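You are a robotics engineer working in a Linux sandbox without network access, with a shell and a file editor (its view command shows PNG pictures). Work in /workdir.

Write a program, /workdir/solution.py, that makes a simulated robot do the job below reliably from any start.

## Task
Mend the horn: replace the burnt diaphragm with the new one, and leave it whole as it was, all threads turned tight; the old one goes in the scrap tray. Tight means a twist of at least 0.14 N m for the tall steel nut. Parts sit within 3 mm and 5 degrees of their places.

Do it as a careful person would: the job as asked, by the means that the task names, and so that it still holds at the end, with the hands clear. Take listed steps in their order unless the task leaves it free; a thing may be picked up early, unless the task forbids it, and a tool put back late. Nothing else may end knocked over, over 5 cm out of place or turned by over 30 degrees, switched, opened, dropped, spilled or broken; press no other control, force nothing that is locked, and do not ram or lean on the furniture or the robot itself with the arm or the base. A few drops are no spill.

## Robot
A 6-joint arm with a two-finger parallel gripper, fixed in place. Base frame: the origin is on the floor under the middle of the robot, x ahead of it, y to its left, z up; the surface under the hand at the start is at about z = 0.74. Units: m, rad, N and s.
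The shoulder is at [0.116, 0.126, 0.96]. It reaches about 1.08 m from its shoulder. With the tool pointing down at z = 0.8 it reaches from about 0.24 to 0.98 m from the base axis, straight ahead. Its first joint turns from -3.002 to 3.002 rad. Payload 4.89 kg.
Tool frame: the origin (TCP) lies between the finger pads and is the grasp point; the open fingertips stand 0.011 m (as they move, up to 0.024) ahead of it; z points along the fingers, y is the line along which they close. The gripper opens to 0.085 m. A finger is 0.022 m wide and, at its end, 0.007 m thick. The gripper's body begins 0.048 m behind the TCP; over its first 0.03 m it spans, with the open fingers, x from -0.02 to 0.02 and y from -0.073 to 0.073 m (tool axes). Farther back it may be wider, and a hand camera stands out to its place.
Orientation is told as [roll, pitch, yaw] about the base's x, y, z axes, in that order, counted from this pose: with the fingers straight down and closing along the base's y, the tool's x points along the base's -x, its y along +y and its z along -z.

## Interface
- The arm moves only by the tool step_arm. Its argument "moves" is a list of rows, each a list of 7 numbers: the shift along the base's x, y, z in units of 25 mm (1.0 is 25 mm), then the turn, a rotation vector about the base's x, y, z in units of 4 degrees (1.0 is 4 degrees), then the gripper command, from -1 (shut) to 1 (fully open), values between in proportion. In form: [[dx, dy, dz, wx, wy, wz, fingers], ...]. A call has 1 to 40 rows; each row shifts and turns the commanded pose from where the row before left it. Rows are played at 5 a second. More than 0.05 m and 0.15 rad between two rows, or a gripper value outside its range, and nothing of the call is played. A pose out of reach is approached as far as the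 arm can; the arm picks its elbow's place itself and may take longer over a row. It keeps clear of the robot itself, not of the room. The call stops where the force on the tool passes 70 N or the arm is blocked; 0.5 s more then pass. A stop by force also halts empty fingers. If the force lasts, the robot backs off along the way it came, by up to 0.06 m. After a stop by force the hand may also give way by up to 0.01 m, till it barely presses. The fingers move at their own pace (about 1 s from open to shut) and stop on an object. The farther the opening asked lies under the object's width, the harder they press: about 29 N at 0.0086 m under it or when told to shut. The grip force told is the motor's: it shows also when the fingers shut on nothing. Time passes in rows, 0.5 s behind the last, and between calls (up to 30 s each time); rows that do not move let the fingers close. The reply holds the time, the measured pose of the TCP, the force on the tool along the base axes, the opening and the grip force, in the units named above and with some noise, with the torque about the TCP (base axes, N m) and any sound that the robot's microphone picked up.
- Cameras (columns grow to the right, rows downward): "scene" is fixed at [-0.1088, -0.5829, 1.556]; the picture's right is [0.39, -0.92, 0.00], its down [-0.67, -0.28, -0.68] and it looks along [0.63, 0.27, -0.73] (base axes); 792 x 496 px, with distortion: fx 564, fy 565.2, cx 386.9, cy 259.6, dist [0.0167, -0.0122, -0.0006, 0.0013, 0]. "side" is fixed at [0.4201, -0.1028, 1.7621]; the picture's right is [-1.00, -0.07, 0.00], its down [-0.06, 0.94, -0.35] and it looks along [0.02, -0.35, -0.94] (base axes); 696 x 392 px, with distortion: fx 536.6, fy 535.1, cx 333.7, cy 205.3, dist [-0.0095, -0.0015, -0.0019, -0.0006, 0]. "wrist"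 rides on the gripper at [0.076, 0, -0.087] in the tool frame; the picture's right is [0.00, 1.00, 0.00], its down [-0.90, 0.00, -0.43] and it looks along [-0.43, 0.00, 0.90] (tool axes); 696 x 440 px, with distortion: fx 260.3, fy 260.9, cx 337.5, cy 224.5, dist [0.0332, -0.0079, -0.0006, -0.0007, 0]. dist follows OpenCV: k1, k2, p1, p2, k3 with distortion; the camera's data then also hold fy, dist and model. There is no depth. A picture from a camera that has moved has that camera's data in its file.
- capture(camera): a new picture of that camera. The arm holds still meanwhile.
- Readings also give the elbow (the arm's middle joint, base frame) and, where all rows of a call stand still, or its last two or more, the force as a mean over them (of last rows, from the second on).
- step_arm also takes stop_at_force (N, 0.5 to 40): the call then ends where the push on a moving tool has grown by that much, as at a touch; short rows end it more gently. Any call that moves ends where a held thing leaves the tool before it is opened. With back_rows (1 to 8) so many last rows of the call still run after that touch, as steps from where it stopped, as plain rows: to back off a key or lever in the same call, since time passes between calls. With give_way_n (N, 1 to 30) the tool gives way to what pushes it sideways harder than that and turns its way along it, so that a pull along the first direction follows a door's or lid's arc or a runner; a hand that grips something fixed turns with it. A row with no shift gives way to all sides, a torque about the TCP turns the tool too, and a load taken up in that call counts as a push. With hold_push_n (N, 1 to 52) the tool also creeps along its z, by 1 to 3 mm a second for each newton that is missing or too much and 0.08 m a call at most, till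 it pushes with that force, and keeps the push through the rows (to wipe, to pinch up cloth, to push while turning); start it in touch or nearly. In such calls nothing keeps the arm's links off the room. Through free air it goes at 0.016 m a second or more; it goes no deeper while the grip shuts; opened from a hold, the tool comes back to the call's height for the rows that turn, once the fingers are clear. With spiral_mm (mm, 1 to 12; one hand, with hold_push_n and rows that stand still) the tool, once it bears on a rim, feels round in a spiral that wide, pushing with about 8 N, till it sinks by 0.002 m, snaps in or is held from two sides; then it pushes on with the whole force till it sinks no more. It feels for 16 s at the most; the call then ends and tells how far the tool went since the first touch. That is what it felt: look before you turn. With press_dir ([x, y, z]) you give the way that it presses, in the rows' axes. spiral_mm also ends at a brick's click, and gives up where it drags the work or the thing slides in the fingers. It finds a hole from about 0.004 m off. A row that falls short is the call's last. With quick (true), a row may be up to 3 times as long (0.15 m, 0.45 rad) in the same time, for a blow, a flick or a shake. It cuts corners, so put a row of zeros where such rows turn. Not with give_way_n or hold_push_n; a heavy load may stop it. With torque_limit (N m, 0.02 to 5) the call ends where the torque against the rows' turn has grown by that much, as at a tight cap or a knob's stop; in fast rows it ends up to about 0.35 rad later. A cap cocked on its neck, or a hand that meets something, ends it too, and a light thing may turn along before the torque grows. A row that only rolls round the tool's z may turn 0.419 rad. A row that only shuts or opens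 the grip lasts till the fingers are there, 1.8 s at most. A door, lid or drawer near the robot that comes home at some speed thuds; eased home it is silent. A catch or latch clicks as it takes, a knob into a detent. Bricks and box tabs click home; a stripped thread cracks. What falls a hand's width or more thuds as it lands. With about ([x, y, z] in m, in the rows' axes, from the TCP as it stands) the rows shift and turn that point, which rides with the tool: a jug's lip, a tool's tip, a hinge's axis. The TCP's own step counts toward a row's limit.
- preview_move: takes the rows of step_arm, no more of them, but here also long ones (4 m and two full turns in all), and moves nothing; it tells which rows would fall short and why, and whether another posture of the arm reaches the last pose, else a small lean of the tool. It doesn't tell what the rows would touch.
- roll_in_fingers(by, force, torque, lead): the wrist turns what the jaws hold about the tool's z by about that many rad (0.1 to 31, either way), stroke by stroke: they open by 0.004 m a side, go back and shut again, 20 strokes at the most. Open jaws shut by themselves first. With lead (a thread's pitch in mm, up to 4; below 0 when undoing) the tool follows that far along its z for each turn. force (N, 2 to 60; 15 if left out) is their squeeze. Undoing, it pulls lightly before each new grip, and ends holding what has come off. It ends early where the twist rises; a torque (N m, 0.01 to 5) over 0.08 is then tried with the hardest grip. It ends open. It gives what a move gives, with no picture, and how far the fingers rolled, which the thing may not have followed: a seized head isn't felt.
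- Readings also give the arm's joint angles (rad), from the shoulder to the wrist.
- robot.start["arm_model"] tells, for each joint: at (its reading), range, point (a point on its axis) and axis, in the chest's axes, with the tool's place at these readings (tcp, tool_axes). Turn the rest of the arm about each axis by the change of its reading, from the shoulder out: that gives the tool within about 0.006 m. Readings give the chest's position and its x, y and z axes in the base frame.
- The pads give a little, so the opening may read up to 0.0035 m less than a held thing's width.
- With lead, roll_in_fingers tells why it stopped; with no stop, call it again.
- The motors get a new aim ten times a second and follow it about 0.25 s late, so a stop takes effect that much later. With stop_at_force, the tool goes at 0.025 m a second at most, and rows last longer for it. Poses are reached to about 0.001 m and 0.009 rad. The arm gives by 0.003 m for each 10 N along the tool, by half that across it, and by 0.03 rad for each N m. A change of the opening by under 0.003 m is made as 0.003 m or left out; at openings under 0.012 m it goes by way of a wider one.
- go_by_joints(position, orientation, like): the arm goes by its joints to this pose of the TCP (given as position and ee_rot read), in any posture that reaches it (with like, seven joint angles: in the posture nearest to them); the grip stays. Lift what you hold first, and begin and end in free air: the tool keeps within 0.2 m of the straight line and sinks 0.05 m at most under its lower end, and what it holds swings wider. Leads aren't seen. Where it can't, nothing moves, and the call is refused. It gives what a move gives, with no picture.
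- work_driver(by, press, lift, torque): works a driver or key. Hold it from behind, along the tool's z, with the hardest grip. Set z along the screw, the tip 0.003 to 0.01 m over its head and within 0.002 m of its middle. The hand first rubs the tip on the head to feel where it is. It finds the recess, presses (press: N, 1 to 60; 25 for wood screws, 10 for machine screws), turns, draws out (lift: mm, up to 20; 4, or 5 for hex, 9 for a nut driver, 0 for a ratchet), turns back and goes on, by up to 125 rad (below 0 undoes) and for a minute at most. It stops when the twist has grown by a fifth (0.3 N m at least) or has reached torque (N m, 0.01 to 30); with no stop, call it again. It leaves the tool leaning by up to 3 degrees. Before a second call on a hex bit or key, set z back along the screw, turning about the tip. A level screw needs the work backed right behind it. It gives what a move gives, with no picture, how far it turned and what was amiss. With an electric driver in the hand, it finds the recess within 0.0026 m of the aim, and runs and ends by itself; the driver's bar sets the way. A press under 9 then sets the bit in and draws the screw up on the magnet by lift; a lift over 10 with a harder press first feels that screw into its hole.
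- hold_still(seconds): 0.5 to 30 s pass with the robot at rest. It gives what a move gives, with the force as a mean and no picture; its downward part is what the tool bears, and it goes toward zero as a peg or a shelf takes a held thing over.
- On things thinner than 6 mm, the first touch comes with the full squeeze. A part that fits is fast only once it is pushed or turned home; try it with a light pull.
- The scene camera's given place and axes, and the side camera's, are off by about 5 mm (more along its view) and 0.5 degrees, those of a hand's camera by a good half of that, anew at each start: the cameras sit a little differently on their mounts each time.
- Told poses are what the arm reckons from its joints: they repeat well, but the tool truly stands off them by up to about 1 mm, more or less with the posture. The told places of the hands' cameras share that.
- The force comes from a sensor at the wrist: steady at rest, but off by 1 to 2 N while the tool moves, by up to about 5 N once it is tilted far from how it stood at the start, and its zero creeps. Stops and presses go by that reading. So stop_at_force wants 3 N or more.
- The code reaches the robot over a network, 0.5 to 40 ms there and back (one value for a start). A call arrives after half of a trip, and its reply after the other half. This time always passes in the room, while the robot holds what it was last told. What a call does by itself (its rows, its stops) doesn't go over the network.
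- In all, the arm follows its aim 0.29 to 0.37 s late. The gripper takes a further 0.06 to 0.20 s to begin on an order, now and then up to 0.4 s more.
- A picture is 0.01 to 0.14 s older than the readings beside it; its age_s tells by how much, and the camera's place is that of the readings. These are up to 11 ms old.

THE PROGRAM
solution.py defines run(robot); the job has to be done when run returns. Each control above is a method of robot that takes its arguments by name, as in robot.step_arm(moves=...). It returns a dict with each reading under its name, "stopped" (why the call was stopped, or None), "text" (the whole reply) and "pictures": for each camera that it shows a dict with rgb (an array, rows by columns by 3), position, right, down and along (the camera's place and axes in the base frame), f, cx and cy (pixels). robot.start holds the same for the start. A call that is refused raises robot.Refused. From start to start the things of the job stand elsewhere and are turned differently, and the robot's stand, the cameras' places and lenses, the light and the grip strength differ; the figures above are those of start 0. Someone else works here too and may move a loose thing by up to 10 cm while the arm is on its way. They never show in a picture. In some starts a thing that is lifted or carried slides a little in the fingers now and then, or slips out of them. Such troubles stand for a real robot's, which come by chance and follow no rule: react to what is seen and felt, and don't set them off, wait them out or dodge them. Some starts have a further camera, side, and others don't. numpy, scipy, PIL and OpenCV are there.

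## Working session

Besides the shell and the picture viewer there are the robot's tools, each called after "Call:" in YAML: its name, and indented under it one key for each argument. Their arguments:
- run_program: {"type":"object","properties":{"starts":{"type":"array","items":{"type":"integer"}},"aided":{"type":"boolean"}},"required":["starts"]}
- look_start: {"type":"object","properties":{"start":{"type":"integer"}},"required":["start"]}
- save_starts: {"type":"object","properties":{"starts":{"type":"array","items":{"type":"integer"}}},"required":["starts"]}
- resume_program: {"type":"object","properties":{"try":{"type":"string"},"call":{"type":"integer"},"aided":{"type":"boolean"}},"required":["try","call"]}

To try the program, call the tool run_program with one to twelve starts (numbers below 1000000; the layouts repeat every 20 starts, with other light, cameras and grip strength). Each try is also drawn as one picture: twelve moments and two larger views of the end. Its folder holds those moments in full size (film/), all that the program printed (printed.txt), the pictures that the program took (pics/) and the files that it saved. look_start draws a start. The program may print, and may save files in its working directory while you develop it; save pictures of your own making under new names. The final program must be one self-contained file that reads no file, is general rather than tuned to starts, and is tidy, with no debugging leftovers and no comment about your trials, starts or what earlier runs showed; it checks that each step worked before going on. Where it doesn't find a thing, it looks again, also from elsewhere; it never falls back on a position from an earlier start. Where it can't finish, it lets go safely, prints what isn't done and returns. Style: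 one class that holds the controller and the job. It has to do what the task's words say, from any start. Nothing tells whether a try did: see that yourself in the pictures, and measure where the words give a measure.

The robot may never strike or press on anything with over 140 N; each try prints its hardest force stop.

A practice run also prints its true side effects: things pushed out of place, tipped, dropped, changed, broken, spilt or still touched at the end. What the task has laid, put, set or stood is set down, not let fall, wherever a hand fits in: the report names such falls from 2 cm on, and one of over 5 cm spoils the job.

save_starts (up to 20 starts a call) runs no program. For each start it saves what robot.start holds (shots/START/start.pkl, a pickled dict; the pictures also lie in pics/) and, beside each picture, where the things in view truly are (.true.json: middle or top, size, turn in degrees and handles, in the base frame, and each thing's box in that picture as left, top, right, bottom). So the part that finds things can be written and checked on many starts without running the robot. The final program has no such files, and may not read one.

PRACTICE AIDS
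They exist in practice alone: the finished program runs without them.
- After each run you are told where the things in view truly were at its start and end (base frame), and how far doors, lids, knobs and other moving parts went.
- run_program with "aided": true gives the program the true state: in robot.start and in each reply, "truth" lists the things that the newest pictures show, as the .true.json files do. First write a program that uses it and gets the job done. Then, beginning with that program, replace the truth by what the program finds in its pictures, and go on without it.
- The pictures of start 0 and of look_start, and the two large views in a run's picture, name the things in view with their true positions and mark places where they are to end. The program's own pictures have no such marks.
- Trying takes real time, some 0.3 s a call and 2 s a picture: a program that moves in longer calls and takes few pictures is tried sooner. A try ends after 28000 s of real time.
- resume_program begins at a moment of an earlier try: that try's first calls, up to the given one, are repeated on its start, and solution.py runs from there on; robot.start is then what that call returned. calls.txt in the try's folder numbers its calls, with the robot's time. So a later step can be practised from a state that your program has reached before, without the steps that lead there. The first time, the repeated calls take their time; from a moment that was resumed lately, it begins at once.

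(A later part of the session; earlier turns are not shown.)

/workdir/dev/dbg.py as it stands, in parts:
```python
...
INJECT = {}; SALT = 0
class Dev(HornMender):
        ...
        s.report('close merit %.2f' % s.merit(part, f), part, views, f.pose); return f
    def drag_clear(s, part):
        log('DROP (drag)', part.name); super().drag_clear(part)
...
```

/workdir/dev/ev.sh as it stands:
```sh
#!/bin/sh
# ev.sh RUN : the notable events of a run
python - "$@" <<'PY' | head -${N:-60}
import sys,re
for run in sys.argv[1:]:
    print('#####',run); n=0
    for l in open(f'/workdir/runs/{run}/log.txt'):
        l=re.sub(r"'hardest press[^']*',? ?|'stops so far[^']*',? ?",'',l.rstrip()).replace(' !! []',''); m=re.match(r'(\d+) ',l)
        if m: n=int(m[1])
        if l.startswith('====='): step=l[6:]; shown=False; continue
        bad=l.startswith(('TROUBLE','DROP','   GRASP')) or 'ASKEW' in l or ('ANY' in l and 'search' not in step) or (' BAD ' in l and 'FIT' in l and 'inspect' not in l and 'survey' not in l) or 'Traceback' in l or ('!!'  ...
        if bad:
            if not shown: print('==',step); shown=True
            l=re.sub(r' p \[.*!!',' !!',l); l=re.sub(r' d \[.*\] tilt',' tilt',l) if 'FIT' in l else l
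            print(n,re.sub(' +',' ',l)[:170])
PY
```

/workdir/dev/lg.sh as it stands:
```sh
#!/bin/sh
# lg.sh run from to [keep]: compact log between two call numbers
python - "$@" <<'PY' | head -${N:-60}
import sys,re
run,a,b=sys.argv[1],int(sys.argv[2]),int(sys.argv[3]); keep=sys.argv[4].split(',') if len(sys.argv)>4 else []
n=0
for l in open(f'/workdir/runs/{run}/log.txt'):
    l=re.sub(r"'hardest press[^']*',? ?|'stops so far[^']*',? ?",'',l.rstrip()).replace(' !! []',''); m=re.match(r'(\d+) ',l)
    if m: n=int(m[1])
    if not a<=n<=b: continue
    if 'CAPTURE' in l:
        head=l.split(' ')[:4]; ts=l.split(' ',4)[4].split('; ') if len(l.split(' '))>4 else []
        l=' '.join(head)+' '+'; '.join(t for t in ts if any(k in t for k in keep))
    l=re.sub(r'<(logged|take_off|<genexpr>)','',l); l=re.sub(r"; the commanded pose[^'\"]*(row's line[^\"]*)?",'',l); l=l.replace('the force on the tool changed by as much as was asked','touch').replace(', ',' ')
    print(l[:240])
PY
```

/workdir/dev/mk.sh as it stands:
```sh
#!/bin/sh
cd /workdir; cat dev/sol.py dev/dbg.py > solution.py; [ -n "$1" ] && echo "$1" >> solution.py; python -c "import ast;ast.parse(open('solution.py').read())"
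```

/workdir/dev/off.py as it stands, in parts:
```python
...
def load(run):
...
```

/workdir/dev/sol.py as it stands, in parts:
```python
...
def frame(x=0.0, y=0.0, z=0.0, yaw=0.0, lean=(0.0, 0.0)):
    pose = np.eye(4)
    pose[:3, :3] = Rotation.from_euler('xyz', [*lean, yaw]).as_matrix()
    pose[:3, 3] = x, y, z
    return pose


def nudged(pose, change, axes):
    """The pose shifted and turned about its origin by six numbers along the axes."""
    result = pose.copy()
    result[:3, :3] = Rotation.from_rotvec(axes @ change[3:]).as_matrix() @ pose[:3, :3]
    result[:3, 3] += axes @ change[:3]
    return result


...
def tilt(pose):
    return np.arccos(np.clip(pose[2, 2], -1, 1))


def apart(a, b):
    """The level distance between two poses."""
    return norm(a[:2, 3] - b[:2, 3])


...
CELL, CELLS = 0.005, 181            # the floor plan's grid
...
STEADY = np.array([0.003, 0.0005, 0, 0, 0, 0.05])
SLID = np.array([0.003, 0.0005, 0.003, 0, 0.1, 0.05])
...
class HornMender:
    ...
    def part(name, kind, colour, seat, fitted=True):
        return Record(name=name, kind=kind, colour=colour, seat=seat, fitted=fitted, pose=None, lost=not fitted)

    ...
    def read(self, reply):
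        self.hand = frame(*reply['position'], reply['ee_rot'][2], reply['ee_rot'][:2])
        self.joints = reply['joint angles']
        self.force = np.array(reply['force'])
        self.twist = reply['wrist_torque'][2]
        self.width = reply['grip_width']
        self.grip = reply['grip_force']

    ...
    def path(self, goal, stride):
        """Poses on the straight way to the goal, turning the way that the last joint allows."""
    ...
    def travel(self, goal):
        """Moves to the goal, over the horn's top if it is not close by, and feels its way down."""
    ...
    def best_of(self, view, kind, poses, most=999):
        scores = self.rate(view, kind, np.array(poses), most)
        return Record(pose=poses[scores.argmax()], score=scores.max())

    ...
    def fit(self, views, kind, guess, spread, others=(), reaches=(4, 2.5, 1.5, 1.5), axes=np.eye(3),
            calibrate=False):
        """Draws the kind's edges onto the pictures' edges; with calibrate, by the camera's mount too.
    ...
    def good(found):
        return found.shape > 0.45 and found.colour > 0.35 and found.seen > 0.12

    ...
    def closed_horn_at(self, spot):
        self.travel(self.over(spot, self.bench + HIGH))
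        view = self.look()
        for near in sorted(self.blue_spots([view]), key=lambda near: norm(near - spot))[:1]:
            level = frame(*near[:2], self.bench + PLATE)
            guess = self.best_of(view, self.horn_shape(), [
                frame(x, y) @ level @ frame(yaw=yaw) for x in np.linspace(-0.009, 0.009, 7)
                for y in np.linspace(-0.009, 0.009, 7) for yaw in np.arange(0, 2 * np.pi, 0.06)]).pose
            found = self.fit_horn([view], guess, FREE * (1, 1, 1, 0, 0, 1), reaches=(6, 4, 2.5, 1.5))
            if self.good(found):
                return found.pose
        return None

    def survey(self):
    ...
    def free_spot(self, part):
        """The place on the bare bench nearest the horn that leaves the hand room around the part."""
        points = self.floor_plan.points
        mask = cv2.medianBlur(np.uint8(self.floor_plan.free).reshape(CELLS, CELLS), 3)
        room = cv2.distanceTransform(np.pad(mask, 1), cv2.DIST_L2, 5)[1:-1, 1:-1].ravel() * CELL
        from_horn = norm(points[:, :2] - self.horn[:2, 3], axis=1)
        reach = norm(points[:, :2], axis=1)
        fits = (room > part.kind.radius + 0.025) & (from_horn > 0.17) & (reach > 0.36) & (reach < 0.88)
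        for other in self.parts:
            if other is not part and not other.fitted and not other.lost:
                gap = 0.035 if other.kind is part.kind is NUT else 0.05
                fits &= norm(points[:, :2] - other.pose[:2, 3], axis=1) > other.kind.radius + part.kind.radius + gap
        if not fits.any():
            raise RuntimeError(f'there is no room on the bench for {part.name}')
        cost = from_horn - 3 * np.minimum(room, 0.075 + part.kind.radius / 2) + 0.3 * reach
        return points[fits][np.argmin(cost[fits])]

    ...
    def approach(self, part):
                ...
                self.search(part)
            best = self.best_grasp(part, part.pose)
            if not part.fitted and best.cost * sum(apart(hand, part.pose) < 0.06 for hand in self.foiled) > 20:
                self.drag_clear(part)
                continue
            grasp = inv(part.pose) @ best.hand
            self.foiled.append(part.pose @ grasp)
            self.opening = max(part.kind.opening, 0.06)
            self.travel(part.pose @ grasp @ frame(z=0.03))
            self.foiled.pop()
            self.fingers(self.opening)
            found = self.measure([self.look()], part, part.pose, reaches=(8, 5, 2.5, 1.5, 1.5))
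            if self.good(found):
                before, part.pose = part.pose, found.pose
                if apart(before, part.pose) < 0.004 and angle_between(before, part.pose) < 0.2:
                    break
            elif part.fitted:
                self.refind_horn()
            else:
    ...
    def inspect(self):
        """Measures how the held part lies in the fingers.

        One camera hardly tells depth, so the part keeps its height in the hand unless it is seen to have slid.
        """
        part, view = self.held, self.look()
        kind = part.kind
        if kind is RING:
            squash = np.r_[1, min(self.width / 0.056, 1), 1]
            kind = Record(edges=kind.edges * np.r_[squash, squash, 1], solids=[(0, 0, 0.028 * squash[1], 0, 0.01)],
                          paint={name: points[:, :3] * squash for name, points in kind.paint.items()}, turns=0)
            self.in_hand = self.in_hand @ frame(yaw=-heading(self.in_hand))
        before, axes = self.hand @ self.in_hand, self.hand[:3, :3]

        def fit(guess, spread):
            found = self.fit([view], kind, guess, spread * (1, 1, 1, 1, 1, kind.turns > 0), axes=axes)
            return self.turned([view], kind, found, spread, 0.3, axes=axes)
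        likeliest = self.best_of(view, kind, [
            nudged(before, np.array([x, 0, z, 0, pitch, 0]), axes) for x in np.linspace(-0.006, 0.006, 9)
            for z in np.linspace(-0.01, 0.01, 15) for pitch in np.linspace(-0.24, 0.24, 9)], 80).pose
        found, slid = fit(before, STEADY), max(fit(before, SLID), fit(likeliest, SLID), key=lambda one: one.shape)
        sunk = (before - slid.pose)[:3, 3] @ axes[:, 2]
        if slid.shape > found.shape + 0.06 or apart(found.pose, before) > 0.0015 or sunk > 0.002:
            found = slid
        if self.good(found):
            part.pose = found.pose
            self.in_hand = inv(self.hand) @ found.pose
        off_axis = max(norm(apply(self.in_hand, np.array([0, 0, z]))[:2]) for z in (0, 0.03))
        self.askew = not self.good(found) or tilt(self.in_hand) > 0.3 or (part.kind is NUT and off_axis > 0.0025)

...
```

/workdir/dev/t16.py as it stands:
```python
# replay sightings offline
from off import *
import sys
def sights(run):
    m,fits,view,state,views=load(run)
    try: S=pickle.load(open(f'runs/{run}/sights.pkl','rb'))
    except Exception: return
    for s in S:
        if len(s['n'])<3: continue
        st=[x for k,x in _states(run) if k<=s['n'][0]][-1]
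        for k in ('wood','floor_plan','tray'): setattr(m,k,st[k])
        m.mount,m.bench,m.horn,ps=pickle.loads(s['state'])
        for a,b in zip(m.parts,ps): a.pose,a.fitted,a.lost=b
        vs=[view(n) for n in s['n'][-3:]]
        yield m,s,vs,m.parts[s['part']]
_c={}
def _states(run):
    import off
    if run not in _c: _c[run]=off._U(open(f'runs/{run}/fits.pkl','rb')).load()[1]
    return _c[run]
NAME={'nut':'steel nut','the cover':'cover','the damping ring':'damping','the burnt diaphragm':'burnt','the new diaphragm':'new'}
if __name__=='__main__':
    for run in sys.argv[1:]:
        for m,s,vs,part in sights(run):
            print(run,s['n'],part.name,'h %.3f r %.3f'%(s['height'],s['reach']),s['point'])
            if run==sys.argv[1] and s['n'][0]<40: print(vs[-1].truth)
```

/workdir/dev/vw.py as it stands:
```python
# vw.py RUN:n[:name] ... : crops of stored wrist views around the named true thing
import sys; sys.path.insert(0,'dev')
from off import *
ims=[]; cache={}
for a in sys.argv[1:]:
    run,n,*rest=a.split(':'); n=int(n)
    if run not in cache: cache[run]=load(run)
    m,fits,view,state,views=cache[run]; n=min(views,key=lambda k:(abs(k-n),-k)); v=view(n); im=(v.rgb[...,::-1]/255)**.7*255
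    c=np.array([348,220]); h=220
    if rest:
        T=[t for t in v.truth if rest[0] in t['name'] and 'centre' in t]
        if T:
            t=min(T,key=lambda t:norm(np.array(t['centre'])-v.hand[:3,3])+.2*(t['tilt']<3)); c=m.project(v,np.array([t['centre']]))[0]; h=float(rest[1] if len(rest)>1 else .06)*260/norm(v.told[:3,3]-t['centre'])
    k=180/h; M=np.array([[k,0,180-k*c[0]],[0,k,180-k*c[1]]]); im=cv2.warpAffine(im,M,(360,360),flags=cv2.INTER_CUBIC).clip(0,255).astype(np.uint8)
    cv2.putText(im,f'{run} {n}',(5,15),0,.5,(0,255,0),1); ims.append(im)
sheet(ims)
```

```bash
cd /workdir && N=4000 sh dev/ev.sh 024_start2 | grep -v "ANY high" | head -70 | cut -c1-165
```

```text
##### 024_start2
== take_off ['nut 2']
165 DROP nut 2 move<travel<set_down<park<take_off<logged from [-170.44 10.04 65.1 ]
166 166 310.3 play<move<travel<set_down 1 !! ['heard: thud']
167 TROUBLE RuntimeError('nut 2 has left the fingers')
190  ANY close merit 0.76 nut 2 at [ 625. -102. 760.] tilt 1 true ([0.625, -0.102, 0.756], 0)
200 200 373.1 play<move<take_up<pick 5 !! ['stopped in row 5: the held thing left the tool; the commanded pose is now the measured one']
200 TROUBLE RuntimeError('nut 2 has left the fingers')
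223  ANY close merit 0.66 nut 2 at [ 595. -121. 750.] tilt 89 true ([0.597, -0.117, 0.749], 90)
223  GRASP nut 2 at [-182.11 -3.81 -95.75] tilt 90 cost 4.8 lean 0.00 roll -1.4 overlap 0.0000
234  INHAND steel nut true [-10.96 -0.39 -19.78] yaw 180 tilt 90 before [-10.79 0.06 -20.25] after [-11.16 -0.84 -20.25] yaw 89.8 tilt 90.0 ASKEW
236 236 447.9 play<move<travel<park 12 !! ['heard: thud', 'stopped in row 12: the held thing left the tool; the commanded pose is now the measured one']
236 TROUBLE RuntimeError('nut 2 has left the fingers')
259  ANY close merit 0.63 nut 2 at [617. -78. 749.] tilt 90 true ([0.613, -0.078, 0.749], 90)
259  GRASP nut 2 at [-206.42 7.31 -95.75] tilt 90 cost 3.2 lean 0.95 roll -0.2 overlap 0.0016
270  INHAND steel nut true [ -1.74 0.38 -26.94] yaw -0 tilt 90 before [ -1.17 0.08 -26.57] after [ -1.64 0.01 -26.57] yaw -0.1 tilt 35.7 ASKEW
271 DROP nut 2 move<rise<travel<park<take_off<logged from [-195.37 18.06 -61.87]
273 TROUBLE RuntimeError('nut 2 has left the fingers')
296  ANY close merit 0.66 nut 2 at [633. -62. 750.] tilt 89 true ([0.629, -0.062, 0.749], 90)
296  GRASP nut 2 at [-206.02 29.67 -95.75] tilt 90 cost 3.2 lean 0.95 roll -0.2 overlap 0.0016
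307  INHAND steel nut true [ -1.24 0.05 -26.45] yaw -1 tilt 90 before [ -1.6 -0.01 -26. ] after [ -1.38 -0.4 -26. ] yaw -0.1 tilt 35.6 ASKEW
311 DROP nut 2 move<travel<set_down<park<take_off<logged from [-164.34 11.65 69.73]
312 312 602.5 play<move<travel<set_down 1 !! ['heard: thud']
313 TROUBLE RuntimeError('nut 2 has left the fingers')
346  ANY close merit 0.63 nut 2 at [ 529. -105. 750.] tilt 90 true ([0.525, -0.104, 0.749], 90)
346  GRASP nut 2 at [-250.9 -73.14 -95.75] tilt 90 cost 3.1 lean 0.60 roll 2.8 overlap 0.0000
358  INHAND steel nut true [ 3.95 -0.46 -24.74] yaw 180 tilt 90 before [ 3.8 0.04 -24.33] after [ 3.7 0.25 -24.33] yaw 179.7 tilt 55.7 ASKEW
364  INHAND steel nut true [ 3.82 -0.15 -24.03] yaw 112 tilt 0 before [ 3.7 0.25 -24.33] after [ 3.2 -0.12 -31.95] yaw 179.8 tilt 36.5 ASKEW
365 DROP nut 2 move<set_down<park<take_off<logged from [-170.16 10.2 -93.22]
367 TROUBLE RuntimeError('nut 2 has left the fingers')
390  ANY close merit 0.66 nut 2 at [ 614. -104. 750.] tilt 89 true ([0.617, -0.103, 0.749], 90)
390  GRASP nut 2 at [-164.48 17.47 -95.75] tilt 90 cost 4.5 lean 0.00 roll -0.5 overlap 0.0000
401  INHAND steel nut true [-12.24 0.49 -20. ] yaw 179 tilt 89 before [-11.36 0.07 -20.25] after [-11.85 -0.21 -20.25] yaw 90.0 tilt 90.0 ASKEW
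405 DROP nut 2 move<travel<set_down<park<take_off<logged from [-151.32 17.42 89.65]
406 406 803.1 play<move<travel<set_down 1 !! ['heard: thud']
407 TROUBLE RuntimeError('nut 2 has left the fingers')
430  ANY close merit 0.64 nut 2 at [ 620. -131. 750.] tilt 90 true ([0.623, -0.13, 0.749], 90)
430  GRASP nut 2 at [-140.79 2. -95.75] tilt 90 cost 4.5 lean 0.00 roll -0.5 overlap 0.0000
441  INHAND steel nut true [-11.86 -0.07 -19.65] yaw -0 tilt 90 before [-11.14 0.09 -19.99] after [-11.07 -0.94 -19.99] yaw -26.0 tilt 90.2 ASKEW
447  INHAND steel nut true [-11.66 0.62 -19.68] yaw 0 tilt 90 before [-11.07 -0.94 -19.99] after [-11.01 -0.16 -19.99] yaw -26.0 tilt 90.2 ASKEW
== screw_on ['nut 1']
662  FIT steel nut measure<approach<pick BAD shape 0.15 col 0.73 seen 0.75 tilt 0.0 ERR [1.48 6.94 0.3 ] yaw 129.4 tilt 0
685  ANY close merit 0.73 nut 1 at [ 587. -152. 760.] tilt 0 true ([0.587, -0.152, 0.756], 0)
== screw_on ['nut 2']
754  GRASP nut 2 at [-152.11 18.17 -95.75] tilt 90 cost 2.3 lean 0.60 roll -0.0 overlap 0.0000
766  INHAND steel nut true [ 2.45 0.1 -23.38] yaw -0 tilt 90 before [ 2.95 0.06 -24.15] after [ 3.04 -0.02 -24.15] yaw -179.6 tilt 55.6 ASKEW
772  INHAND steel nut true [ 2.19 0.19 -23.58] yaw 67 tilt 0 before [ 3.04 -0.02 -24.15] after [ 0.86 -0.39 -30.21] yaw -179.7 tilt 36.2 ASKEW
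778  FIT steel nut measure<set_down<park BAD shape 0.21 col 1.00 seen 0.44 tilt 0.0 ERR [7.68 1.07 7.3 ] yaw -179.8 tilt 90
778 TROUBLE RuntimeError('nut 2 does not stand where it was set down')
801  ANY close merit 0.65 nut 2 at [630. -89. 749.] tilt 91 true ([0.633, -0.088, 0.749], 90)
801  GRASP nut 2 at [-164.19 39.35 -95.75] tilt 90 cost 2.5 lean 0.60 roll -0.6 overlap 0.0000
812  INHAND steel nut true [ 1.75 0.39 -22.76] yaw -0 tilt 90 before [ 3.19 0.05 -24.05] after [ 3.31 -0.26 -24.05] yaw 180.0 tilt 55.6 ASKEW
818  INHAND steel nut true [ 1.76 -0.03 -21.45] yaw 68 tilt 0 before [ 3.31 -0.26 -24.05] after [ 1.21 -0.18 -30.71] yaw 180.0 tilt 36.6 ASKEW
824  FIT steel nut measure<set_down<park BAD shape 0.25 col 1.00 seen 0.46 tilt 0.0 ERR [6.43 3.8 7.3 ] yaw 180.0 tilt 90
824 TROUBLE RuntimeError('nut 2 does not stand where it was set down')
847  ANY close merit 0.60 nut 2 at [ 585. -147. 750.] tilt 92 true ([0.588, -0.145, 0.749], 90)
847  GRASP nut 2 at [-162.79 -30.02 -95.75] tilt 90 cost 4.7 lean 0.00 roll -1.0 overlap 0.0000
858  INHAND steel nut true [-11.72 -0.03 -19.75] yaw -0 tilt 90 before [-11.75 0.05 -20. ] after [-11.76 -0.59 -20. ] yaw -33.7 tilt 90.2 ASKEW
864  INHAND steel nut true [-11.93 0.96 -19.86] yaw -0 tilt 90 before [-11.76 -0.59 -20. ] after [-11.66 -0. -20. ] yaw -33.7 tilt 90.2 ASKEW
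870  GRASP nut 2 at [-146.46 -33.92 -95.75] tilt 90 cost 2.3 lean 0.60 roll -0.0 overlap 0.0000
881  INHAND steel nut true [ 2.65 0.46 -23. ] yaw -1 tilt 90 before [ 2.92 0.01 -23.85] after [ 0.43 -0.17 -28.94] yaw 180.0 tilt 37.7 ASKEW
887  INHAND steel nut true [ 1.92 0.27 -23.34] yaw 67 tilt 18 before [ 0.43 -0.17 -28.94] after [ 0.49 0.19 -28.94] yaw 180.0 tilt 37.7 ASKEW
893  FIT steel nut measure<set_down<park BAD shape 0.21 col 1.00 seen 0.50 tilt 0.0 ERR [ 4.81 -7.68 7.3 ] yaw 178.9 tilt 90
893 TROUBLE RuntimeError('nut 2 does not stand where it was set down')
916  ANY close merit 0.63 nut 2 at [ 587. -130. 750.] tilt 89 true ([0.588, -0.133, 0.749], 90)
916  GRASP nut 2 at [-158.74 -40.66 -95.75] tilt 90 cost 2.5 lean 0.60 roll 0.6 overlap 0.0000
927  INHAND steel nut true [ 3.34 0.47 -24.09] yaw -0 tilt 90 before [ 3.06 0.12 -24.33] after [ 2.97 -0.08 -24.33] yaw -175.7 tilt 55.6 ASKEW
933  INHAND steel nut true [ 3.28 -0.65 -23.48] yaw 67 tilt 0 before [ 2.97 -0.08 -24.33] after [ 2.69 -0.18 -32.12] yaw -176.9 tilt 36.5 ASKEW
939  FIT steel nut measure<set_down<park BAD shape 0.28 col 1.00 seen 0.47 tilt 0.0 ERR [7.04 3.56 7.3 ] yaw -177.6 tilt 90
939 TROUBLE RuntimeError('nut 2 does not stand where it was set down')
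```

```bash
cd /workdir && N=30 sh dev/lg.sh 022_start3 1243 1266 burnt | cut -c1-190 | grep -v FIT; cat dev/t12.py | head -40;  python dev/vw.py 024_start2:766:nut:0.04 024_start2:772:nut:0.04 024_start2:881:nut:0.04 024_start2:933:nut:0.04
```

```text
1243 2018.1 play<move<back_off<approach 5 p [0.5282 -0.0377 0.8026] r [-0.005 -0.005 -0.284] q -0.082 F [0.0 -1.1 -0.4] Tz -0.01 w 0.0684 0.1
TROUBLE RuntimeError('the fingers met something on their way to the burnt diaphragm')
   GRASP the burnt diaphragm at [ -56.38 -297.7   -97.67] tilt 0 cost 93.2 lean 0.00 roll -0.1 overlap 0.1726
1244 2019.4 play<move<travel<approach 3 p [0.5281 -0.0377 0.8026] r [-0.005 -0.005 -0.284] q -0.082 F [0.2 -1.1 -0.1] Tz -0.01 w 0.0684 0.0
1245 2020.3 play<feel<lower<travel 1 p [0.5283 -0.0376 0.7994] r [-0.005 -0.005 -0.284] q -0.082 F [-0.1 -1.3 -0.1] Tz -0.01 w 0.0684 0.0
1246 2021.2 play<fingers<approach<pick 1 p [0.5283 -0.0376 0.7996] r [-0.005 -0.005 -0.284] q -0.082 F [-0.2 -1.4 -0.2] Tz -0.02 w 0.0684 0.1
1247 2021.2 CAPTURE approach<pick<scrap burntdia [0.528 -0.037 0.753] y-106.0 t0
1248 2022.6 play<move<approach<pick 3 p [0.5272 -0.0371 0.7977] r [-0.005 -0.006 -0.276] q -0.091 F [0.6 -0.9 0.4] Tz -0.01 w 0.0684 0.1
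1249 2024.7 play<feel<approach<pick 7 p [0.5279 -0.0364 0.7694] r [-0.005 -0.006 -0.276] q -0.089 F [0.4 -1.1 0.3] Tz -0.03 w 0.0684 0.1
1250 2026.7 play<fingers<close_on<pick 1 p [0.5278 -0.0365 0.7696] r [-0.005 -0.006 -0.276] q -0.089 F [0.3 -1.0 0.5] Tz -0.03 w 0.0555 19.0
1251 2029.0 play<feel<take_up<pick 8 p [0.5278 -0.0365 0.7773] r [-0.005 -0.006 -0.276] q -0.089 F [0.3 -1.4 -0.4] Tz -0.03 w 0.0555 19.1
1252 2030.6 play<move<take_up<pick 5 p [0.5278 -0.0365 0.7893] r [-0.005 -0.006 -0.276] q -0.089 F [0.2 -0.9 -0.6] Tz -0.04 w 0.0555 19.4
1253 2030.6 CAPTURE inspect<inspect<take_up<pick burntdia [0.527 -0.037 0.773] y-106.0 t0
   INHAND diaphragm true [ -0.73  -0.62 -16.3 ] yaw -0 tilt 0 before [ -0.17  -0.03 -15.97] after [ -0.65  -0.02 -15.97] yaw -0.2 tilt 0.4
1254 2033.3 play<move<rise<travel 9 p [0.5275 -0.0364 0.9556] r [-0.005 -0.006 -0.276] q -0.089 F [0.0 -1.2 -0.7] Tz -0.03 w 0.0555 18.7
1255 2034.8 play<move<travel<tray_near 4 p [0.5726 -0.0774 0.9553] r [-0.005 -0.002 -0.405] q -0.003 F [-0.3 -1.0 -0.1] Tz -0.02 w 0.0555 18.8
1256 2034.8 CAPTURE tray_near<find_tray burntdia [0.572 -0.077 0.939] y-113.0 t0
1257 2036.8 play<move<travel<set_down 6 p [0.532 -0.0573 0.9555] r [-0.009 -0.007 -0.925] q 0.524 F [0.1 -1.4 -0.1] Tz -0.02 w 0.0555 19.0
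1258 2044.3 play<feel<lower<travel 17 p [0.5321 -0.0573 0.7875] r [-0.009 -0.005 -0.925] q 0.524 F [0.1 -0.9 0.4] Tz -0.02 w 0.0555 19.2
1259 2044.3 CAPTURE inspect<inspect<set_down<scrap burntdia [0.531 -0.057 0.771] y-143.0 t0
# replay inspect offline
import sys; sys.path.insert(0,'dev')
from off import *
from collections import defaultdict
K={'steel nut':(0,.0165),'cover':(3,.019),'diaphragm':(6,.006),'damping':(4,.005)}
R=defaultdict(list)
for run in sys.argv[1:]:
    m,fits,view,state,views=load(run); done=set()
    for f in fits:
        if 'inspect' not in f['stack'] or f['n'][0] in done or not f['truth']: continue
        done.add(f['n'][0]); k,up=K[f['name']]
        v=view(f['n'][0]); m.mount=f['mount']; m.look=lambda: v; m.hand=v.hand; m.width=v.width; m.held=m.parts[k]; m.in_hand=inv(v.hand)@f['guess']; m.held.pose=f['guess']
        T=[t for t in f['truth'] if f['name'] in t['name'] and 'centre' in t]
        if not T: continue
        sh=[]; fit=HornMender.fit
        def spy(*a,**k):
            r=fit(m,*a,**k); sh.append(r.shape); return r
        m.fit=spy
        m.inspect()
        c=apply(m.held.pose,np.array([0,0,up])); c0=apply(f['guess'],np.array([0,0,up])); t=min(T,key=lambda t:norm(c-t['centre']))
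        A=v.hand[:3,:3]; e=(c-t['centre'])@A*1000; e0=(c0-t['centre'])@A*1000
        R[f['name']].append([*e0,*e,len(sh),m.askew])
        if m.askew or abs(e[:2]).max()>1.8 or abs(e[2])>2.2 or abs(np.degrees(tilt(m.held.pose))-t['tilt'])>2.5: print(run,v.n,f['name'],'err0',e0,'err',e,'tilt %.1f true %s'%(np.degrees(tilt(m.held.pose)),t['tilt']),'shapes',np.array(sh),'ASKEW' if m.askew else '', 'inhand',m.in_hand[:3,3]*1000)
for k,r in R.items():
    r=np.array(r); print(k,len(r),'before',r[:,:3].mean(0),r[:,:3].std(0),'after',r[:,3:6].mean(0),r[:,3:6].std(0),'askew',r[:,7].sum())
```

View /workdir/dev/a.png

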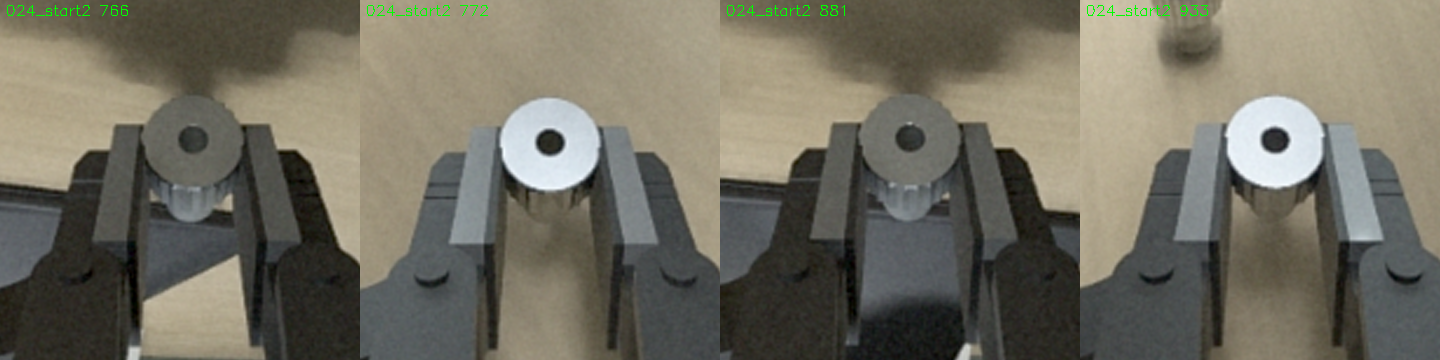

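```bash
cd /workdir && python - <<'E'
s=open('dev/sol.py').read()
def rep(a,b,n=1):
    global s
    assert s.count(a)==n,(a,s.count(a))
    s=s.replace(a,b)
rep('''        if slid.shape > found.shape + 0.06 or apart(found.pose, before) > 0.0015 or sunk > 0.002:
            found = slid
''','''        shifted = apart(found.pose, before) > 0.0015 or sunk > 0.002
        if slid.shape > found.shape + 0.06 or shifted if tilt(self.in_hand) < 0.3 else slid.shape > found.shape + 0.15:
            found = slid
''')
rep('''            self.travel(part.pose @ grasp @ frame(z=0.03))
            self.foiled.pop()
''','''            self.travel(part.pose @ grasp @ frame(z=0.03))
''')
rep('''            if self.good(found):
                before, part.pose = part.pose, found.pose
''','''            if self.good(found):
                self.foiled.pop()
                before, part.pose = part.pose, found.pose
''')
rep("reach = norm(points[:, :2], axis=1)","reach = norm(points[:, :2] - self.axis, axis=1)")
rep("(reach > 0.36) & (reach < 0.88)","(reach > 0.32) & (reach < 0.8)")
rep("+ 0.3 * reach\n","+ 0.3 * abs(reach - 0.45)\n")
open('dev/sol.py','w').write(s)
E
sed -i "s/m.width=v.width;/m.width=v.width; m.held=None;/" dev/t12.py; python dev/t12.py 024_start2 024_start12 024_start0 024_start18 021_start13 | cut -c1-190
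python - <<'E'
import sys; sys.path.insert(0,'dev')
from t16 import *
import glob
for run in ['024_start12','024_start18','024_start3','024_start0','024_start2','024_start6','023_start1','023_start7','023_start9','022_start5']:
    m,fits,view,state,views=load(run); state(70); out=[]
    for p in m.parts[:5]:
        s=m.free_spot(p); p.fitted=False; p.pose=frame(*s); out.append('%s r%.2f h%.2f'%((s[:2]*100).round(),norm(s[:2]-m.axis),norm(s[:2]-m.horn[:2,3])))
    print(run,m.axis,' | '.join(out))
E
```

```text
024_start2 234 steel nut err0 [ 0.17  0.44 -0.47] err [-0.2  -0.46 -0.47] tilt 90.1 true 90 shapes [0.59 0.61 0.61] ASKEW inhand [  5.34  -0.9  -20.25]
024_start2 270 steel nut err0 [ 0.58 -0.3   0.37] err [ 0.1  -0.37  0.37] tilt 90.0 true 90 shapes [0.7  0.68 0.69] ASKEW inhand [-11.26  -0.07 -39.97]
024_start2 307 steel nut err0 [-0.36 -0.05  0.44] err [-0.15 -0.45  0.44] tilt 90.0 true 90 shapes [0.68 0.69 0.69] ASKEW inhand [-11.    -0.39 -39.42]
024_start2 358 steel nut err0 [-0.15  0.49  0.41] err [-0.25  0.7   0.41] tilt 90.0 true 90 shapes [0.67 0.66 0.65] ASKEW inhand [ 17.33   0.21 -33.63]
024_start2 364 steel nut err0 [-0.11  0.39 -0.29] err [-0.62  0.03 -7.91] tilt 19.2 true 0 shapes [0.79 0.79 0.95] ASKEW inhand [ 13.02  -0.15 -45.21]
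024_start2 401 steel nut err0 [ 0.88 -0.43 -0.25] err [ 0.39 -0.7  -0.25] tilt 90.0 true 89 shapes [0.7  0.66 0.66] ASKEW inhand [  4.65  -0.27 -20.25]
024_start2 441 steel nut err0 [ 0.72  0.16 -0.35] err [ 0.78 -0.87 -0.35] tilt 90.0 true 90 shapes [0.69 0.69 0.69] ASKEW inhand [  5.43  -1.03 -19.93]
024_start2 447 steel nut err0 [ 0.58 -1.56 -0.31] err [ 0.65 -0.78 -0.31] tilt 89.8 true 90 shapes [0.69 0.7  0.7 ] ASKEW inhand [  5.49  -0.25 -19.93]
024_start2 766 steel nut err0 [ 0.5  -0.04 -0.77] err [ 0.59 -0.12 -0.77] tilt 90.0 true 90 shapes [0.69 0.69 0.7 ] ASKEW inhand [ 16.65  -0.08 -33.48]
024_start2 772 steel nut err0 [ 0.85 -0.21 -0.57] err [-1.33 -0.58 -6.63] tilt 19.5 true 0 shapes [0.75 0.75 0.95] ASKEW inhand [ 10.61  -0.45 -43.52]
024_start2 812 steel nut err0 [ 1.44 -0.34 -1.29] err [ 1.56 -0.66 -1.29] tilt 90.0 true 90 shapes [0.77 0.77 0.77] ASKEW inhand [ 16.93  -0.32 -33.37]
024_start2 818 steel nut err0 [ 1.54 -0.24 -2.6 ] err [ 1.6  -0.34 -2.6 ] tilt 0.1 true 0 shapes [0.8  0.81 0.95] ASKEW inhand [ 16.98  -0.42 -33.37]
024_start2 858 steel nut err0 [-0.03  0.08 -0.25] err [-0.03 -0.56 -0.25] tilt 90.0 true 90 shapes [0.64 0.64 0.64] ASKEW inhand [  4.74  -0.64 -19.93]
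024_start2 864 steel nut err0 [ 0.17 -1.55 -0.14] err [ 0.27 -0.96 -0.14] tilt 89.9 true 90 shapes [0.69 0.69 0.69] ASKEW inhand [  4.84  -0.05 -19.93]
024_start2 881 steel nut err0 [ 0.27 -0.45 -0.85] err [ 0.39 -0.69 -0.85] tilt 90.0 true 90 shapes [0.74 0.71 0.77] ASKEW inhand [ 16.67  -0.23 -33.15]
024_start2 887 steel nut err0 [-1.5  -0.44 -5.61] err [-1.43 -0.09 -5.61] tilt 0.1 true 18 shapes [0.86 0.86 0.86] ASKEW inhand [ 10.59   0.17 -41.99]
024_start2 927 steel nut err0 [-0.28 -0.35 -0.24] err [-0.37 -0.55 -0.24] tilt 90.0 true 90 shapes [0.67 0.69 0.62] ASKEW inhand [ 16.59  -0.2  -33.64]
024_start2 933 steel nut err0 [-0.31  0.56 -0.85] err [-0.59  0.46 -8.64] tilt 19.1 true 0 shapes [0.79 0.79 0.95] ASKEW inhand [ 12.5   -0.3  -45.39]
024_start2 973 steel nut err0 [0.04 0.42 0.05] err [-0.08  0.09  0.05] tilt 90.0 true 90 shapes [0.68 0.68 0.68] ASKEW inhand [  4.36  -0.32 -19.75]
024_start2 979 steel nut err0 [ 0.14 -0.98  0.02] err [ 0.24 -1.33  0.02] tilt 89.7 true 90 shapes [0.68 0.66 0.66] ASKEW inhand [  4.46  -0.68 -19.75]
024_start2 996 steel nut err0 [ 0.5  -0.39 -0.89] err [ 0.32 -0.9  -0.89] tilt 90.0 true 90 shapes [0.69 0.67 0.67] ASKEW inhand [ 16.31  -0.51 -33.28]
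024_start2 1002 steel nut err0 [ 0.97 -0.72 -1.92] err [ 1.44 -0.54 -1.92] tilt 0.2 true 1 shapes [0.8  0.79 0.95] ASKEW inhand [ 16.77  -0.34 -33.28]
024_start2 1042 steel nut err0 [-0.01  0.39  0.15] err [-0.26 -0.47  0.15] tilt 90.0 true 90 shapes [0.63 0.62 0.62] ASKEW inhand [  4.47  -0.87 -19.84]
024_start2 1048 steel nut err0 [ 0.91 -0.94 -0.02] err [ 0.75 -0.73 -0.02] tilt 89.9 true 90 shapes [0.71 0.7  0.7 ] ASKEW inhand [  4.31  -0.66 -19.84]
024_start2 1065 steel nut err0 [-0.11 -0.71 -0.97] err [ 0.35 -1.04 -0.97] tilt 90.0 true 90 shapes [0.73 0.72 0.73] ASKEW inhand [ 17.18  -0.33 -34.17]
024_start2 1071 steel nut err0 [ 1.3   0.28 -1.61] err [-0.4   0.25 -8.75] tilt 19.2 true 0 shapes [0.79 0.81 0.95] ASKEW inhand [ 11.64  -0.36 -45.27]
024_start2 1106 steel nut err0 [ 0.8  -0.77 -1.09] err [ 1.45 -1.16 -1.09] tilt 90.0 true 90 shapes [0.74 0.76 0.77] ASKEW inhand [ 17.29  -0.39 -33.33]
024_start2 1112 steel nut err0 [ 0.72 -0.35 -2.26] err [ 0.99 -0.42 -2.26] tilt 0.2 true 0 shapes [0.8  0.81 0.95] ASKEW inhand [ 17.56  -0.46 -33.33]
024_start2 1152 steel nut err0 [0.04 0.24 0.45] err [-0.02 -0.41  0.45] tilt 90.0 true 90 shapes [0.65 0.65 0.65] ASKEW inhand [  5.17  -0.65 -19.64]
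024_start2 1158 steel nut err0 [ 0.53 -0.68  0.23] err [ 0.51 -0.62  0.23] tilt 90.1 true 90 shapes [0.7 0.7 0.7] ASKEW inhand [  5.15  -0.59 -19.64]
024_start2 1175 steel nut err0 [-0.12 -0.17 -0.47] err [ 0.13 -0.49 -0.47] tilt 90.0 true 90 shapes [0.73 0.7  0.77] ASKEW inhand [ 17.28  -0.32 -33.  ]
024_start2 1181 steel nut err0 [-0.65 -0.66 -6.6 ] err [-0.81 -0.56 -6.6 ] tilt 0.3 true 17 shapes [0.87 0.87 0.87] ASKEW inhand [ 12.25  -0.08 -42.77]
024_start2 1221 steel nut err0 [-0.12 -0.83 -0.83] err [ 0.16 -0.5  -0.83] tilt 90.0 true 90 shapes [0.66 0.66 0.67] ASKEW inhand [ 17.14   0.33 -34.3 ]
024_start2 1227 steel nut err0 [-0.29  0.69 -0.56] err [ 0.31 -0.2  -0.56] tilt 0.3 true 0 shapes [0.82 0.82 0.82] ASKEW inhand [ 17.74  -0.56 -34.3 ]
024_start12 208 steel nut err0 [ 1.12 -0.23  1.25] err [ 1.12 -0.23  1.25] tilt 90.0 true 90 shapes [0.35 0.36 0.4 ] ASKEW inhand [ -4.92   0.   -19.64]
024_start12 245 steel nut err0 [ 0.67 -0.23  0.85] err [ 0.67 -0.23  0.85] tilt 90.0 true 90 shapes [0.42 0.42 0.36] ASKEW inhand [-23.93   0.   -19.83]
024_start12 251 steel nut err0 [ 0.57 -0.15  0.47] err [-0.5  -0.07  0.47] tilt 90.2 true 90 shapes [0.52 0.53 0.59] ASKEW inhand [-25.     0.08 -19.83]
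024_start12 664 steel nut err0 [ 0.29 -0.7   0.45] err [ 0.58 -0.43  0.45] tilt 90.0 true 90 shapes [0.76 0.75 0.76] ASKEW inhand [  4.67   0.27 -20.06]
024_start12 670 steel nut err0 [1.09 0.13 0.4 ] err [1.03 0.75 0.4 ] tilt 89.8 true 90 shapes [0.73 0.74 0.74] ASKEW inhand [  4.61   0.88 -20.06]
024_start12 687 steel nut err0 [ 0.84 -0.79  0.21] err [ 0.8  -0.55  0.21] tilt 90.0 true 90 shapes [0.72 0.72 0.72] ASKEW inhand [ 16.54   0.23 -33.01]
024_start12 693 steel nut err0 [0.57 0.29 0.54] err [-1.44  0.42 -5.81] tilt 18.0 true 0 shapes [0.7  0.7  0.92] ASKEW inhand [ 10.98   0.36 -43.12]
024_start0 334 steel nut err0 [-1.4   0.05  0.86] err [-0.76 -0.4   0.86] tilt 89.9 true 90 shapes [0.69 0.7  0.7 ] ASKEW inhand [ 17.56  -0.45 -33.73]
024_start0 340 steel nut err0 [ 0.84 -0.8   0.16] err [ 1.36 -0.53  0.16] tilt 0.2 true 1 shapes [0.78 0.78 0.84] ASKEW inhand [ 18.08  -0.18 -33.73]
024_start0 573 damping err0 [ 0.86 -0.64  0.38] err [ 0.77 -0.19  0.38] tilt 0.1 true 5 shapes [0.71 0.71 0.73]  inhand [ -0.33   0.44 -22.51]
024_start0 579 damping err0 [0.56 0.16 0.88] err [0.54 0.27 0.88] tilt 0.1 true 5 shapes [0.71 0.71 0.71]  inhand [ -0.36   0.55 -22.51]
021_start13 278 steel nut err0 [0.82 0.56 0.89] err [ 1.03 -0.11  0.89] tilt 90.0 true 90 shapes [0.47 0.47 0.37] ASKEW inhand [-10.73  -0.67 -40.52]
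021_start13 284 steel nut err0 [-0.49 -1.    0.63] err [-0.27  0.08  0.63] tilt 0.4 true 2 shapes [0.78 0.81 0.8 ] ASKEW inhand [-10.51   0.42 -40.52]
steel nut 103 before [ 0.27 -0.2  -0.13] [0.62 0.57 1.09] after [ 0.27 -0.22 -0.47] [0.69 0.49 1.94] askew 45.0
cover 21 before [ 0.78 -0.1   0.25] [0.43 0.46 0.47] after [ 0.85 -0.02  0.19] [0.45 0.45 0.44] askew 0.0
damping 21 before [ 0.61 -0.12  0.45] [0.41 0.36 0.46] after [ 0.61 -0.02  0.45] [0.34 0.32 0.46] askew 0.0
diaphragm 20 before [ 0.58 -0.25  0.09] [0.57 0.45 0.61] after [ 0.43 -0.12  0.09] [0.57 0.4  0.61] askew 0.0
024_start12 [0.06 0.  ] [ 51. -23.] r0.51 h0.17 | [ 54. -18.] r0.52 h0.17 | [ 59. -15.] r0.55 h0.17 | [ 43. -31.] r0.48 h0.24 | [ 67. -10.] r0.61 h0.20
024_start18 [0.06 0.  ] [ 63. -11.] r0.58 h0.17 | [66. -7.] r0.60 h0.17 | [ 59. -15.] r0.55 h0.19 | [74.  2.] r0.68 h0.22 | [ 60. -26.] r0.60 h0.18
024_start3 [0.06 0.  ] [41. 27.] r0.45 h0.17 | [42. 21.] r0.42 h0.17 | [42. 33.] r0.49 h0.18 | [54. 44.] r0.65 h0.18 | [63.  9.] r0.58 h0.18
024_start0 [0.06 0.  ] [ 47. -19.] r0.45 h0.17 | [ 44. -23.] r0.44 h0.17 | [ 51. -15.] r0.48 h0.17 | [61. -9.] r0.56 h0.21 | [ 71. -17.] r0.67 h0.17
024_start2 [0.06 0.  ] [ 59. -15.] r0.55 h0.17 | [ 62. -10.] r0.57 h0.17 | [ 55. -19.] r0.53 h0.19 | [70. -2.] r0.64 h0.22 | [ 54. -28.] r0.56 h0.20
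024_start6 [0.06 0.  ] [42. 27.] r0.45 h0.17 | [41. 22.] r0.41 h0.17 | [42. 15.] r0.39 h0.17 | [54. 39.] r0.62 h0.19 | [41. 36.] r0.50 h0.23
023_start1 [0.06 0.  ] [42. 27.] r0.45 h0.17 | [41. 32.] r0.48 h0.17 | [42. 38.] r0.52 h0.17 | [67. 12.] r0.63 h0.21 | [55. 48.] r0.69 h0.17
023_start7 [0.06 0.  ] [43. 27.] r0.45 h0.17 | [42. 22.] r0.42 h0.17 | [43. 15.] r0.40 h0.17 | [46.  4.] r0.40 h0.21 | [55. 38.] r0.62 h0.17
023_start9 [0.06 0.  ] [41. 27.] r0.45 h0.17 | [42. 21.] r0.42 h0.17 | [42. 33.] r0.49 h0.17 | [45. 10.] r0.40 h0.21 | [54. 43.] r0.65 h0.17
022_start5 [0.06 0.  ] [ 55. -12.] r0.50 h0.17 | [58. -8.] r0.53 h0.17 | [ 51. -16.] r0.48 h0.19 | [66.  1.] r0.60 h0.21 | [50. -5.] r0.44 h0.25
```

```bash
cd /workdir && python - <<'E'
s=open('dev/sol.py').read()
def rep(a,b,n=1):
    global s
    assert s.count(a)==n,(a,s.count(a))
    s=s.replace(a,b)
a=s.index("        likeliest = self.best_of(view, kind, [\n            nudged(before"); b=s.index("        if self.good(found):\n            part.pose = found.pose\n            self.in_hand")
s=s[:a]+'''        found = fit(before, STEADY)
        if tilt(self.in_hand) < 0.3:
            likeliest = self.best_of(view, kind, [
                nudged(before, np.array([x, 0, z, 0, pitch, 0]), axes) for x in np.linspace(-0.006, 0.006, 9)
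                for z in np.linspace(-0.01, 0.01, 15) for pitch in np.linspace(-0.24, 0.24, 9)], 80).pose
            slid = max(fit(before, SLID), fit(likeliest, SLID), key=lambda one: one.shape)
            sunk = (before - slid.pose)[:3, 3] @ axes[:, 2]
            if slid.shape > found.shape + 0.06 or apart(found.pose, before) > 0.0015 or sunk > 0.002:
                found = slid
'''+s[b:]
rep('''        One camera hardly tells depth, so the part keeps its height in the hand unless it is seen to have slid.
''','''        One camera hardly tells depth, so the part keeps its height in the hand unless it is seen to have slid.
        A part that is held aslant shows too little of itself for that.
''')
rep('''        points = self.floor_plan.points
        mask = cv2.medianBlur(np.uint8(self.floor_plan.free).reshape(CELLS, CELLS), 3)
        room = cv2.distanceTransform(np.pad(mask, 1), cv2.DIST_L2, 5)[1:-1, 1:-1].ravel() * CELL
''','''        def room_in(cells):
            mask = cv2.medianBlur(np.uint8(cells).reshape(CELLS, CELLS), 3)
            return cv2.distanceTransform(np.pad(mask, 1), cv2.DIST_L2, 5)[1:-1, 1:-1].ravel() * CELL
        points = self.floor_plan.points
        room, headroom = room_in(self.floor_plan.free), room_in(self.floor_plan.tops < self.bench + 0.05)
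''')
rep("cost = from_horn - 3 * np.minimum(room, 0.075 + part.kind.radius / 2) + 0.3 * abs(reach - 0.45)\n",
    "cost = (from_horn + 0.3 * abs(reach - 0.4) - 3 * np.minimum(room, 0.075 + part.kind.radius / 2)\n                - 2 * np.minimum(headroom, 0.18))\n")
open('dev/sol.py','w').write(s)
s=open('dev/dbg.py').read()
s=s.replace('''    def drag_clear(s, part):''','''    dragged = 0
    def search(s, part):
        super().search(part)
        if tilt(part.pose) > 1 and s.dragged < INJECT.get('drag', 0): s.dragged += 1; s.drag_clear(part); super().search(part)
    def drag_clear(s, part):''')
open('dev/dbg.py','w').write(s)
E
python - <<'E'
import sys; sys.path.insert(0,'dev')
from t16 import *
import glob
for run in ['024_start12','024_start18','024_start3','024_start0','024_start2','024_start6','023_start1','023_start7','023_start9','022_start5']:
    m,fits,view,state,views=load(run); state(70); out=[]
    for p in m.parts[:5]:
        s=m.free_spot(p); p.fitted=False; p.pose=frame(*s); out.append('%s r%.2f h%.2f'%((s[:2]*100).round(),norm(s[:2]-m.axis),norm(s[:2]-m.horn[:2,3])))
    print(run,' | '.join(out))
E
sh dev/mk.sh "INJECT = {'steel nut': 0.08, 'cover': 0.08, 'damping': 0.08, 'diaphragm': 0.08, 'most': 4, 'drag': 2}; SALT = 2"
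```

```text
024_start12 [ 51. -23.] r0.51 h0.17 | [ 54. -18.] r0.52 h0.17 | [ 59. -15.] r0.55 h0.17 | [ 43. -31.] r0.48 h0.24 | [ 46. -15.] r0.43 h0.25
024_start18 [ 63. -11.] r0.58 h0.17 | [66. -7.] r0.60 h0.17 | [ 59. -15.] r0.55 h0.19 | [74.  2.] r0.68 h0.22 | [ 60. -26.] r0.60 h0.18
024_start3 [42. 21.] r0.42 h0.17 | [41. 27.] r0.44 h0.17 | [42. 16.] r0.40 h0.19 | [41. 38.] r0.52 h0.22 | [54. 43.] r0.65 h0.17
024_start0 [ 45. -22.] r0.44 h0.17 | [ 48. -17.] r0.46 h0.17 | [ 53. -14.] r0.49 h0.17 | [ 35. -26.] r0.39 h0.25 | [ 61. -10.] r0.56 h0.20
024_start2 [ 59. -15.] r0.55 h0.17 | [ 62. -10.] r0.57 h0.17 | [ 55. -19.] r0.53 h0.19 | [70. -2.] r0.64 h0.22 | [ 54. -28.] r0.56 h0.20
024_start6 [41. 19.] r0.40 h0.17 | [42. 14.] r0.39 h0.18 | [41. 25.] r0.43 h0.17 | [43. 36.] r0.52 h0.21 | [56. 38.] r0.63 h0.17
023_start1 [42. 27.] r0.45 h0.17 | [41. 32.] r0.48 h0.17 | [42. 38.] r0.52 h0.17 | [67. 12.] r0.63 h0.21 | [37. 19.] r0.36 h0.25
023_start7 [42. 19.] r0.40 h0.17 | [43. 13.] r0.39 h0.18 | [42. 25.] r0.43 h0.17 | [43. 36.] r0.52 h0.22 | [47.  5.] r0.41 h0.20
023_start9 [42. 20.] r0.42 h0.17 | [41. 25.] r0.44 h0.17 | [43. 14.] r0.40 h0.19 | [41. 37.] r0.51 h0.21 | [54. 43.] r0.65 h0.17
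022_start5 [ 55. -12.] r0.50 h0.17 | [58. -8.] r0.53 h0.17 | [ 51. -16.] r0.48 h0.19 | [66.  1.] r0.60 h0.21 | [47. -8.] r0.42 h0.26
```

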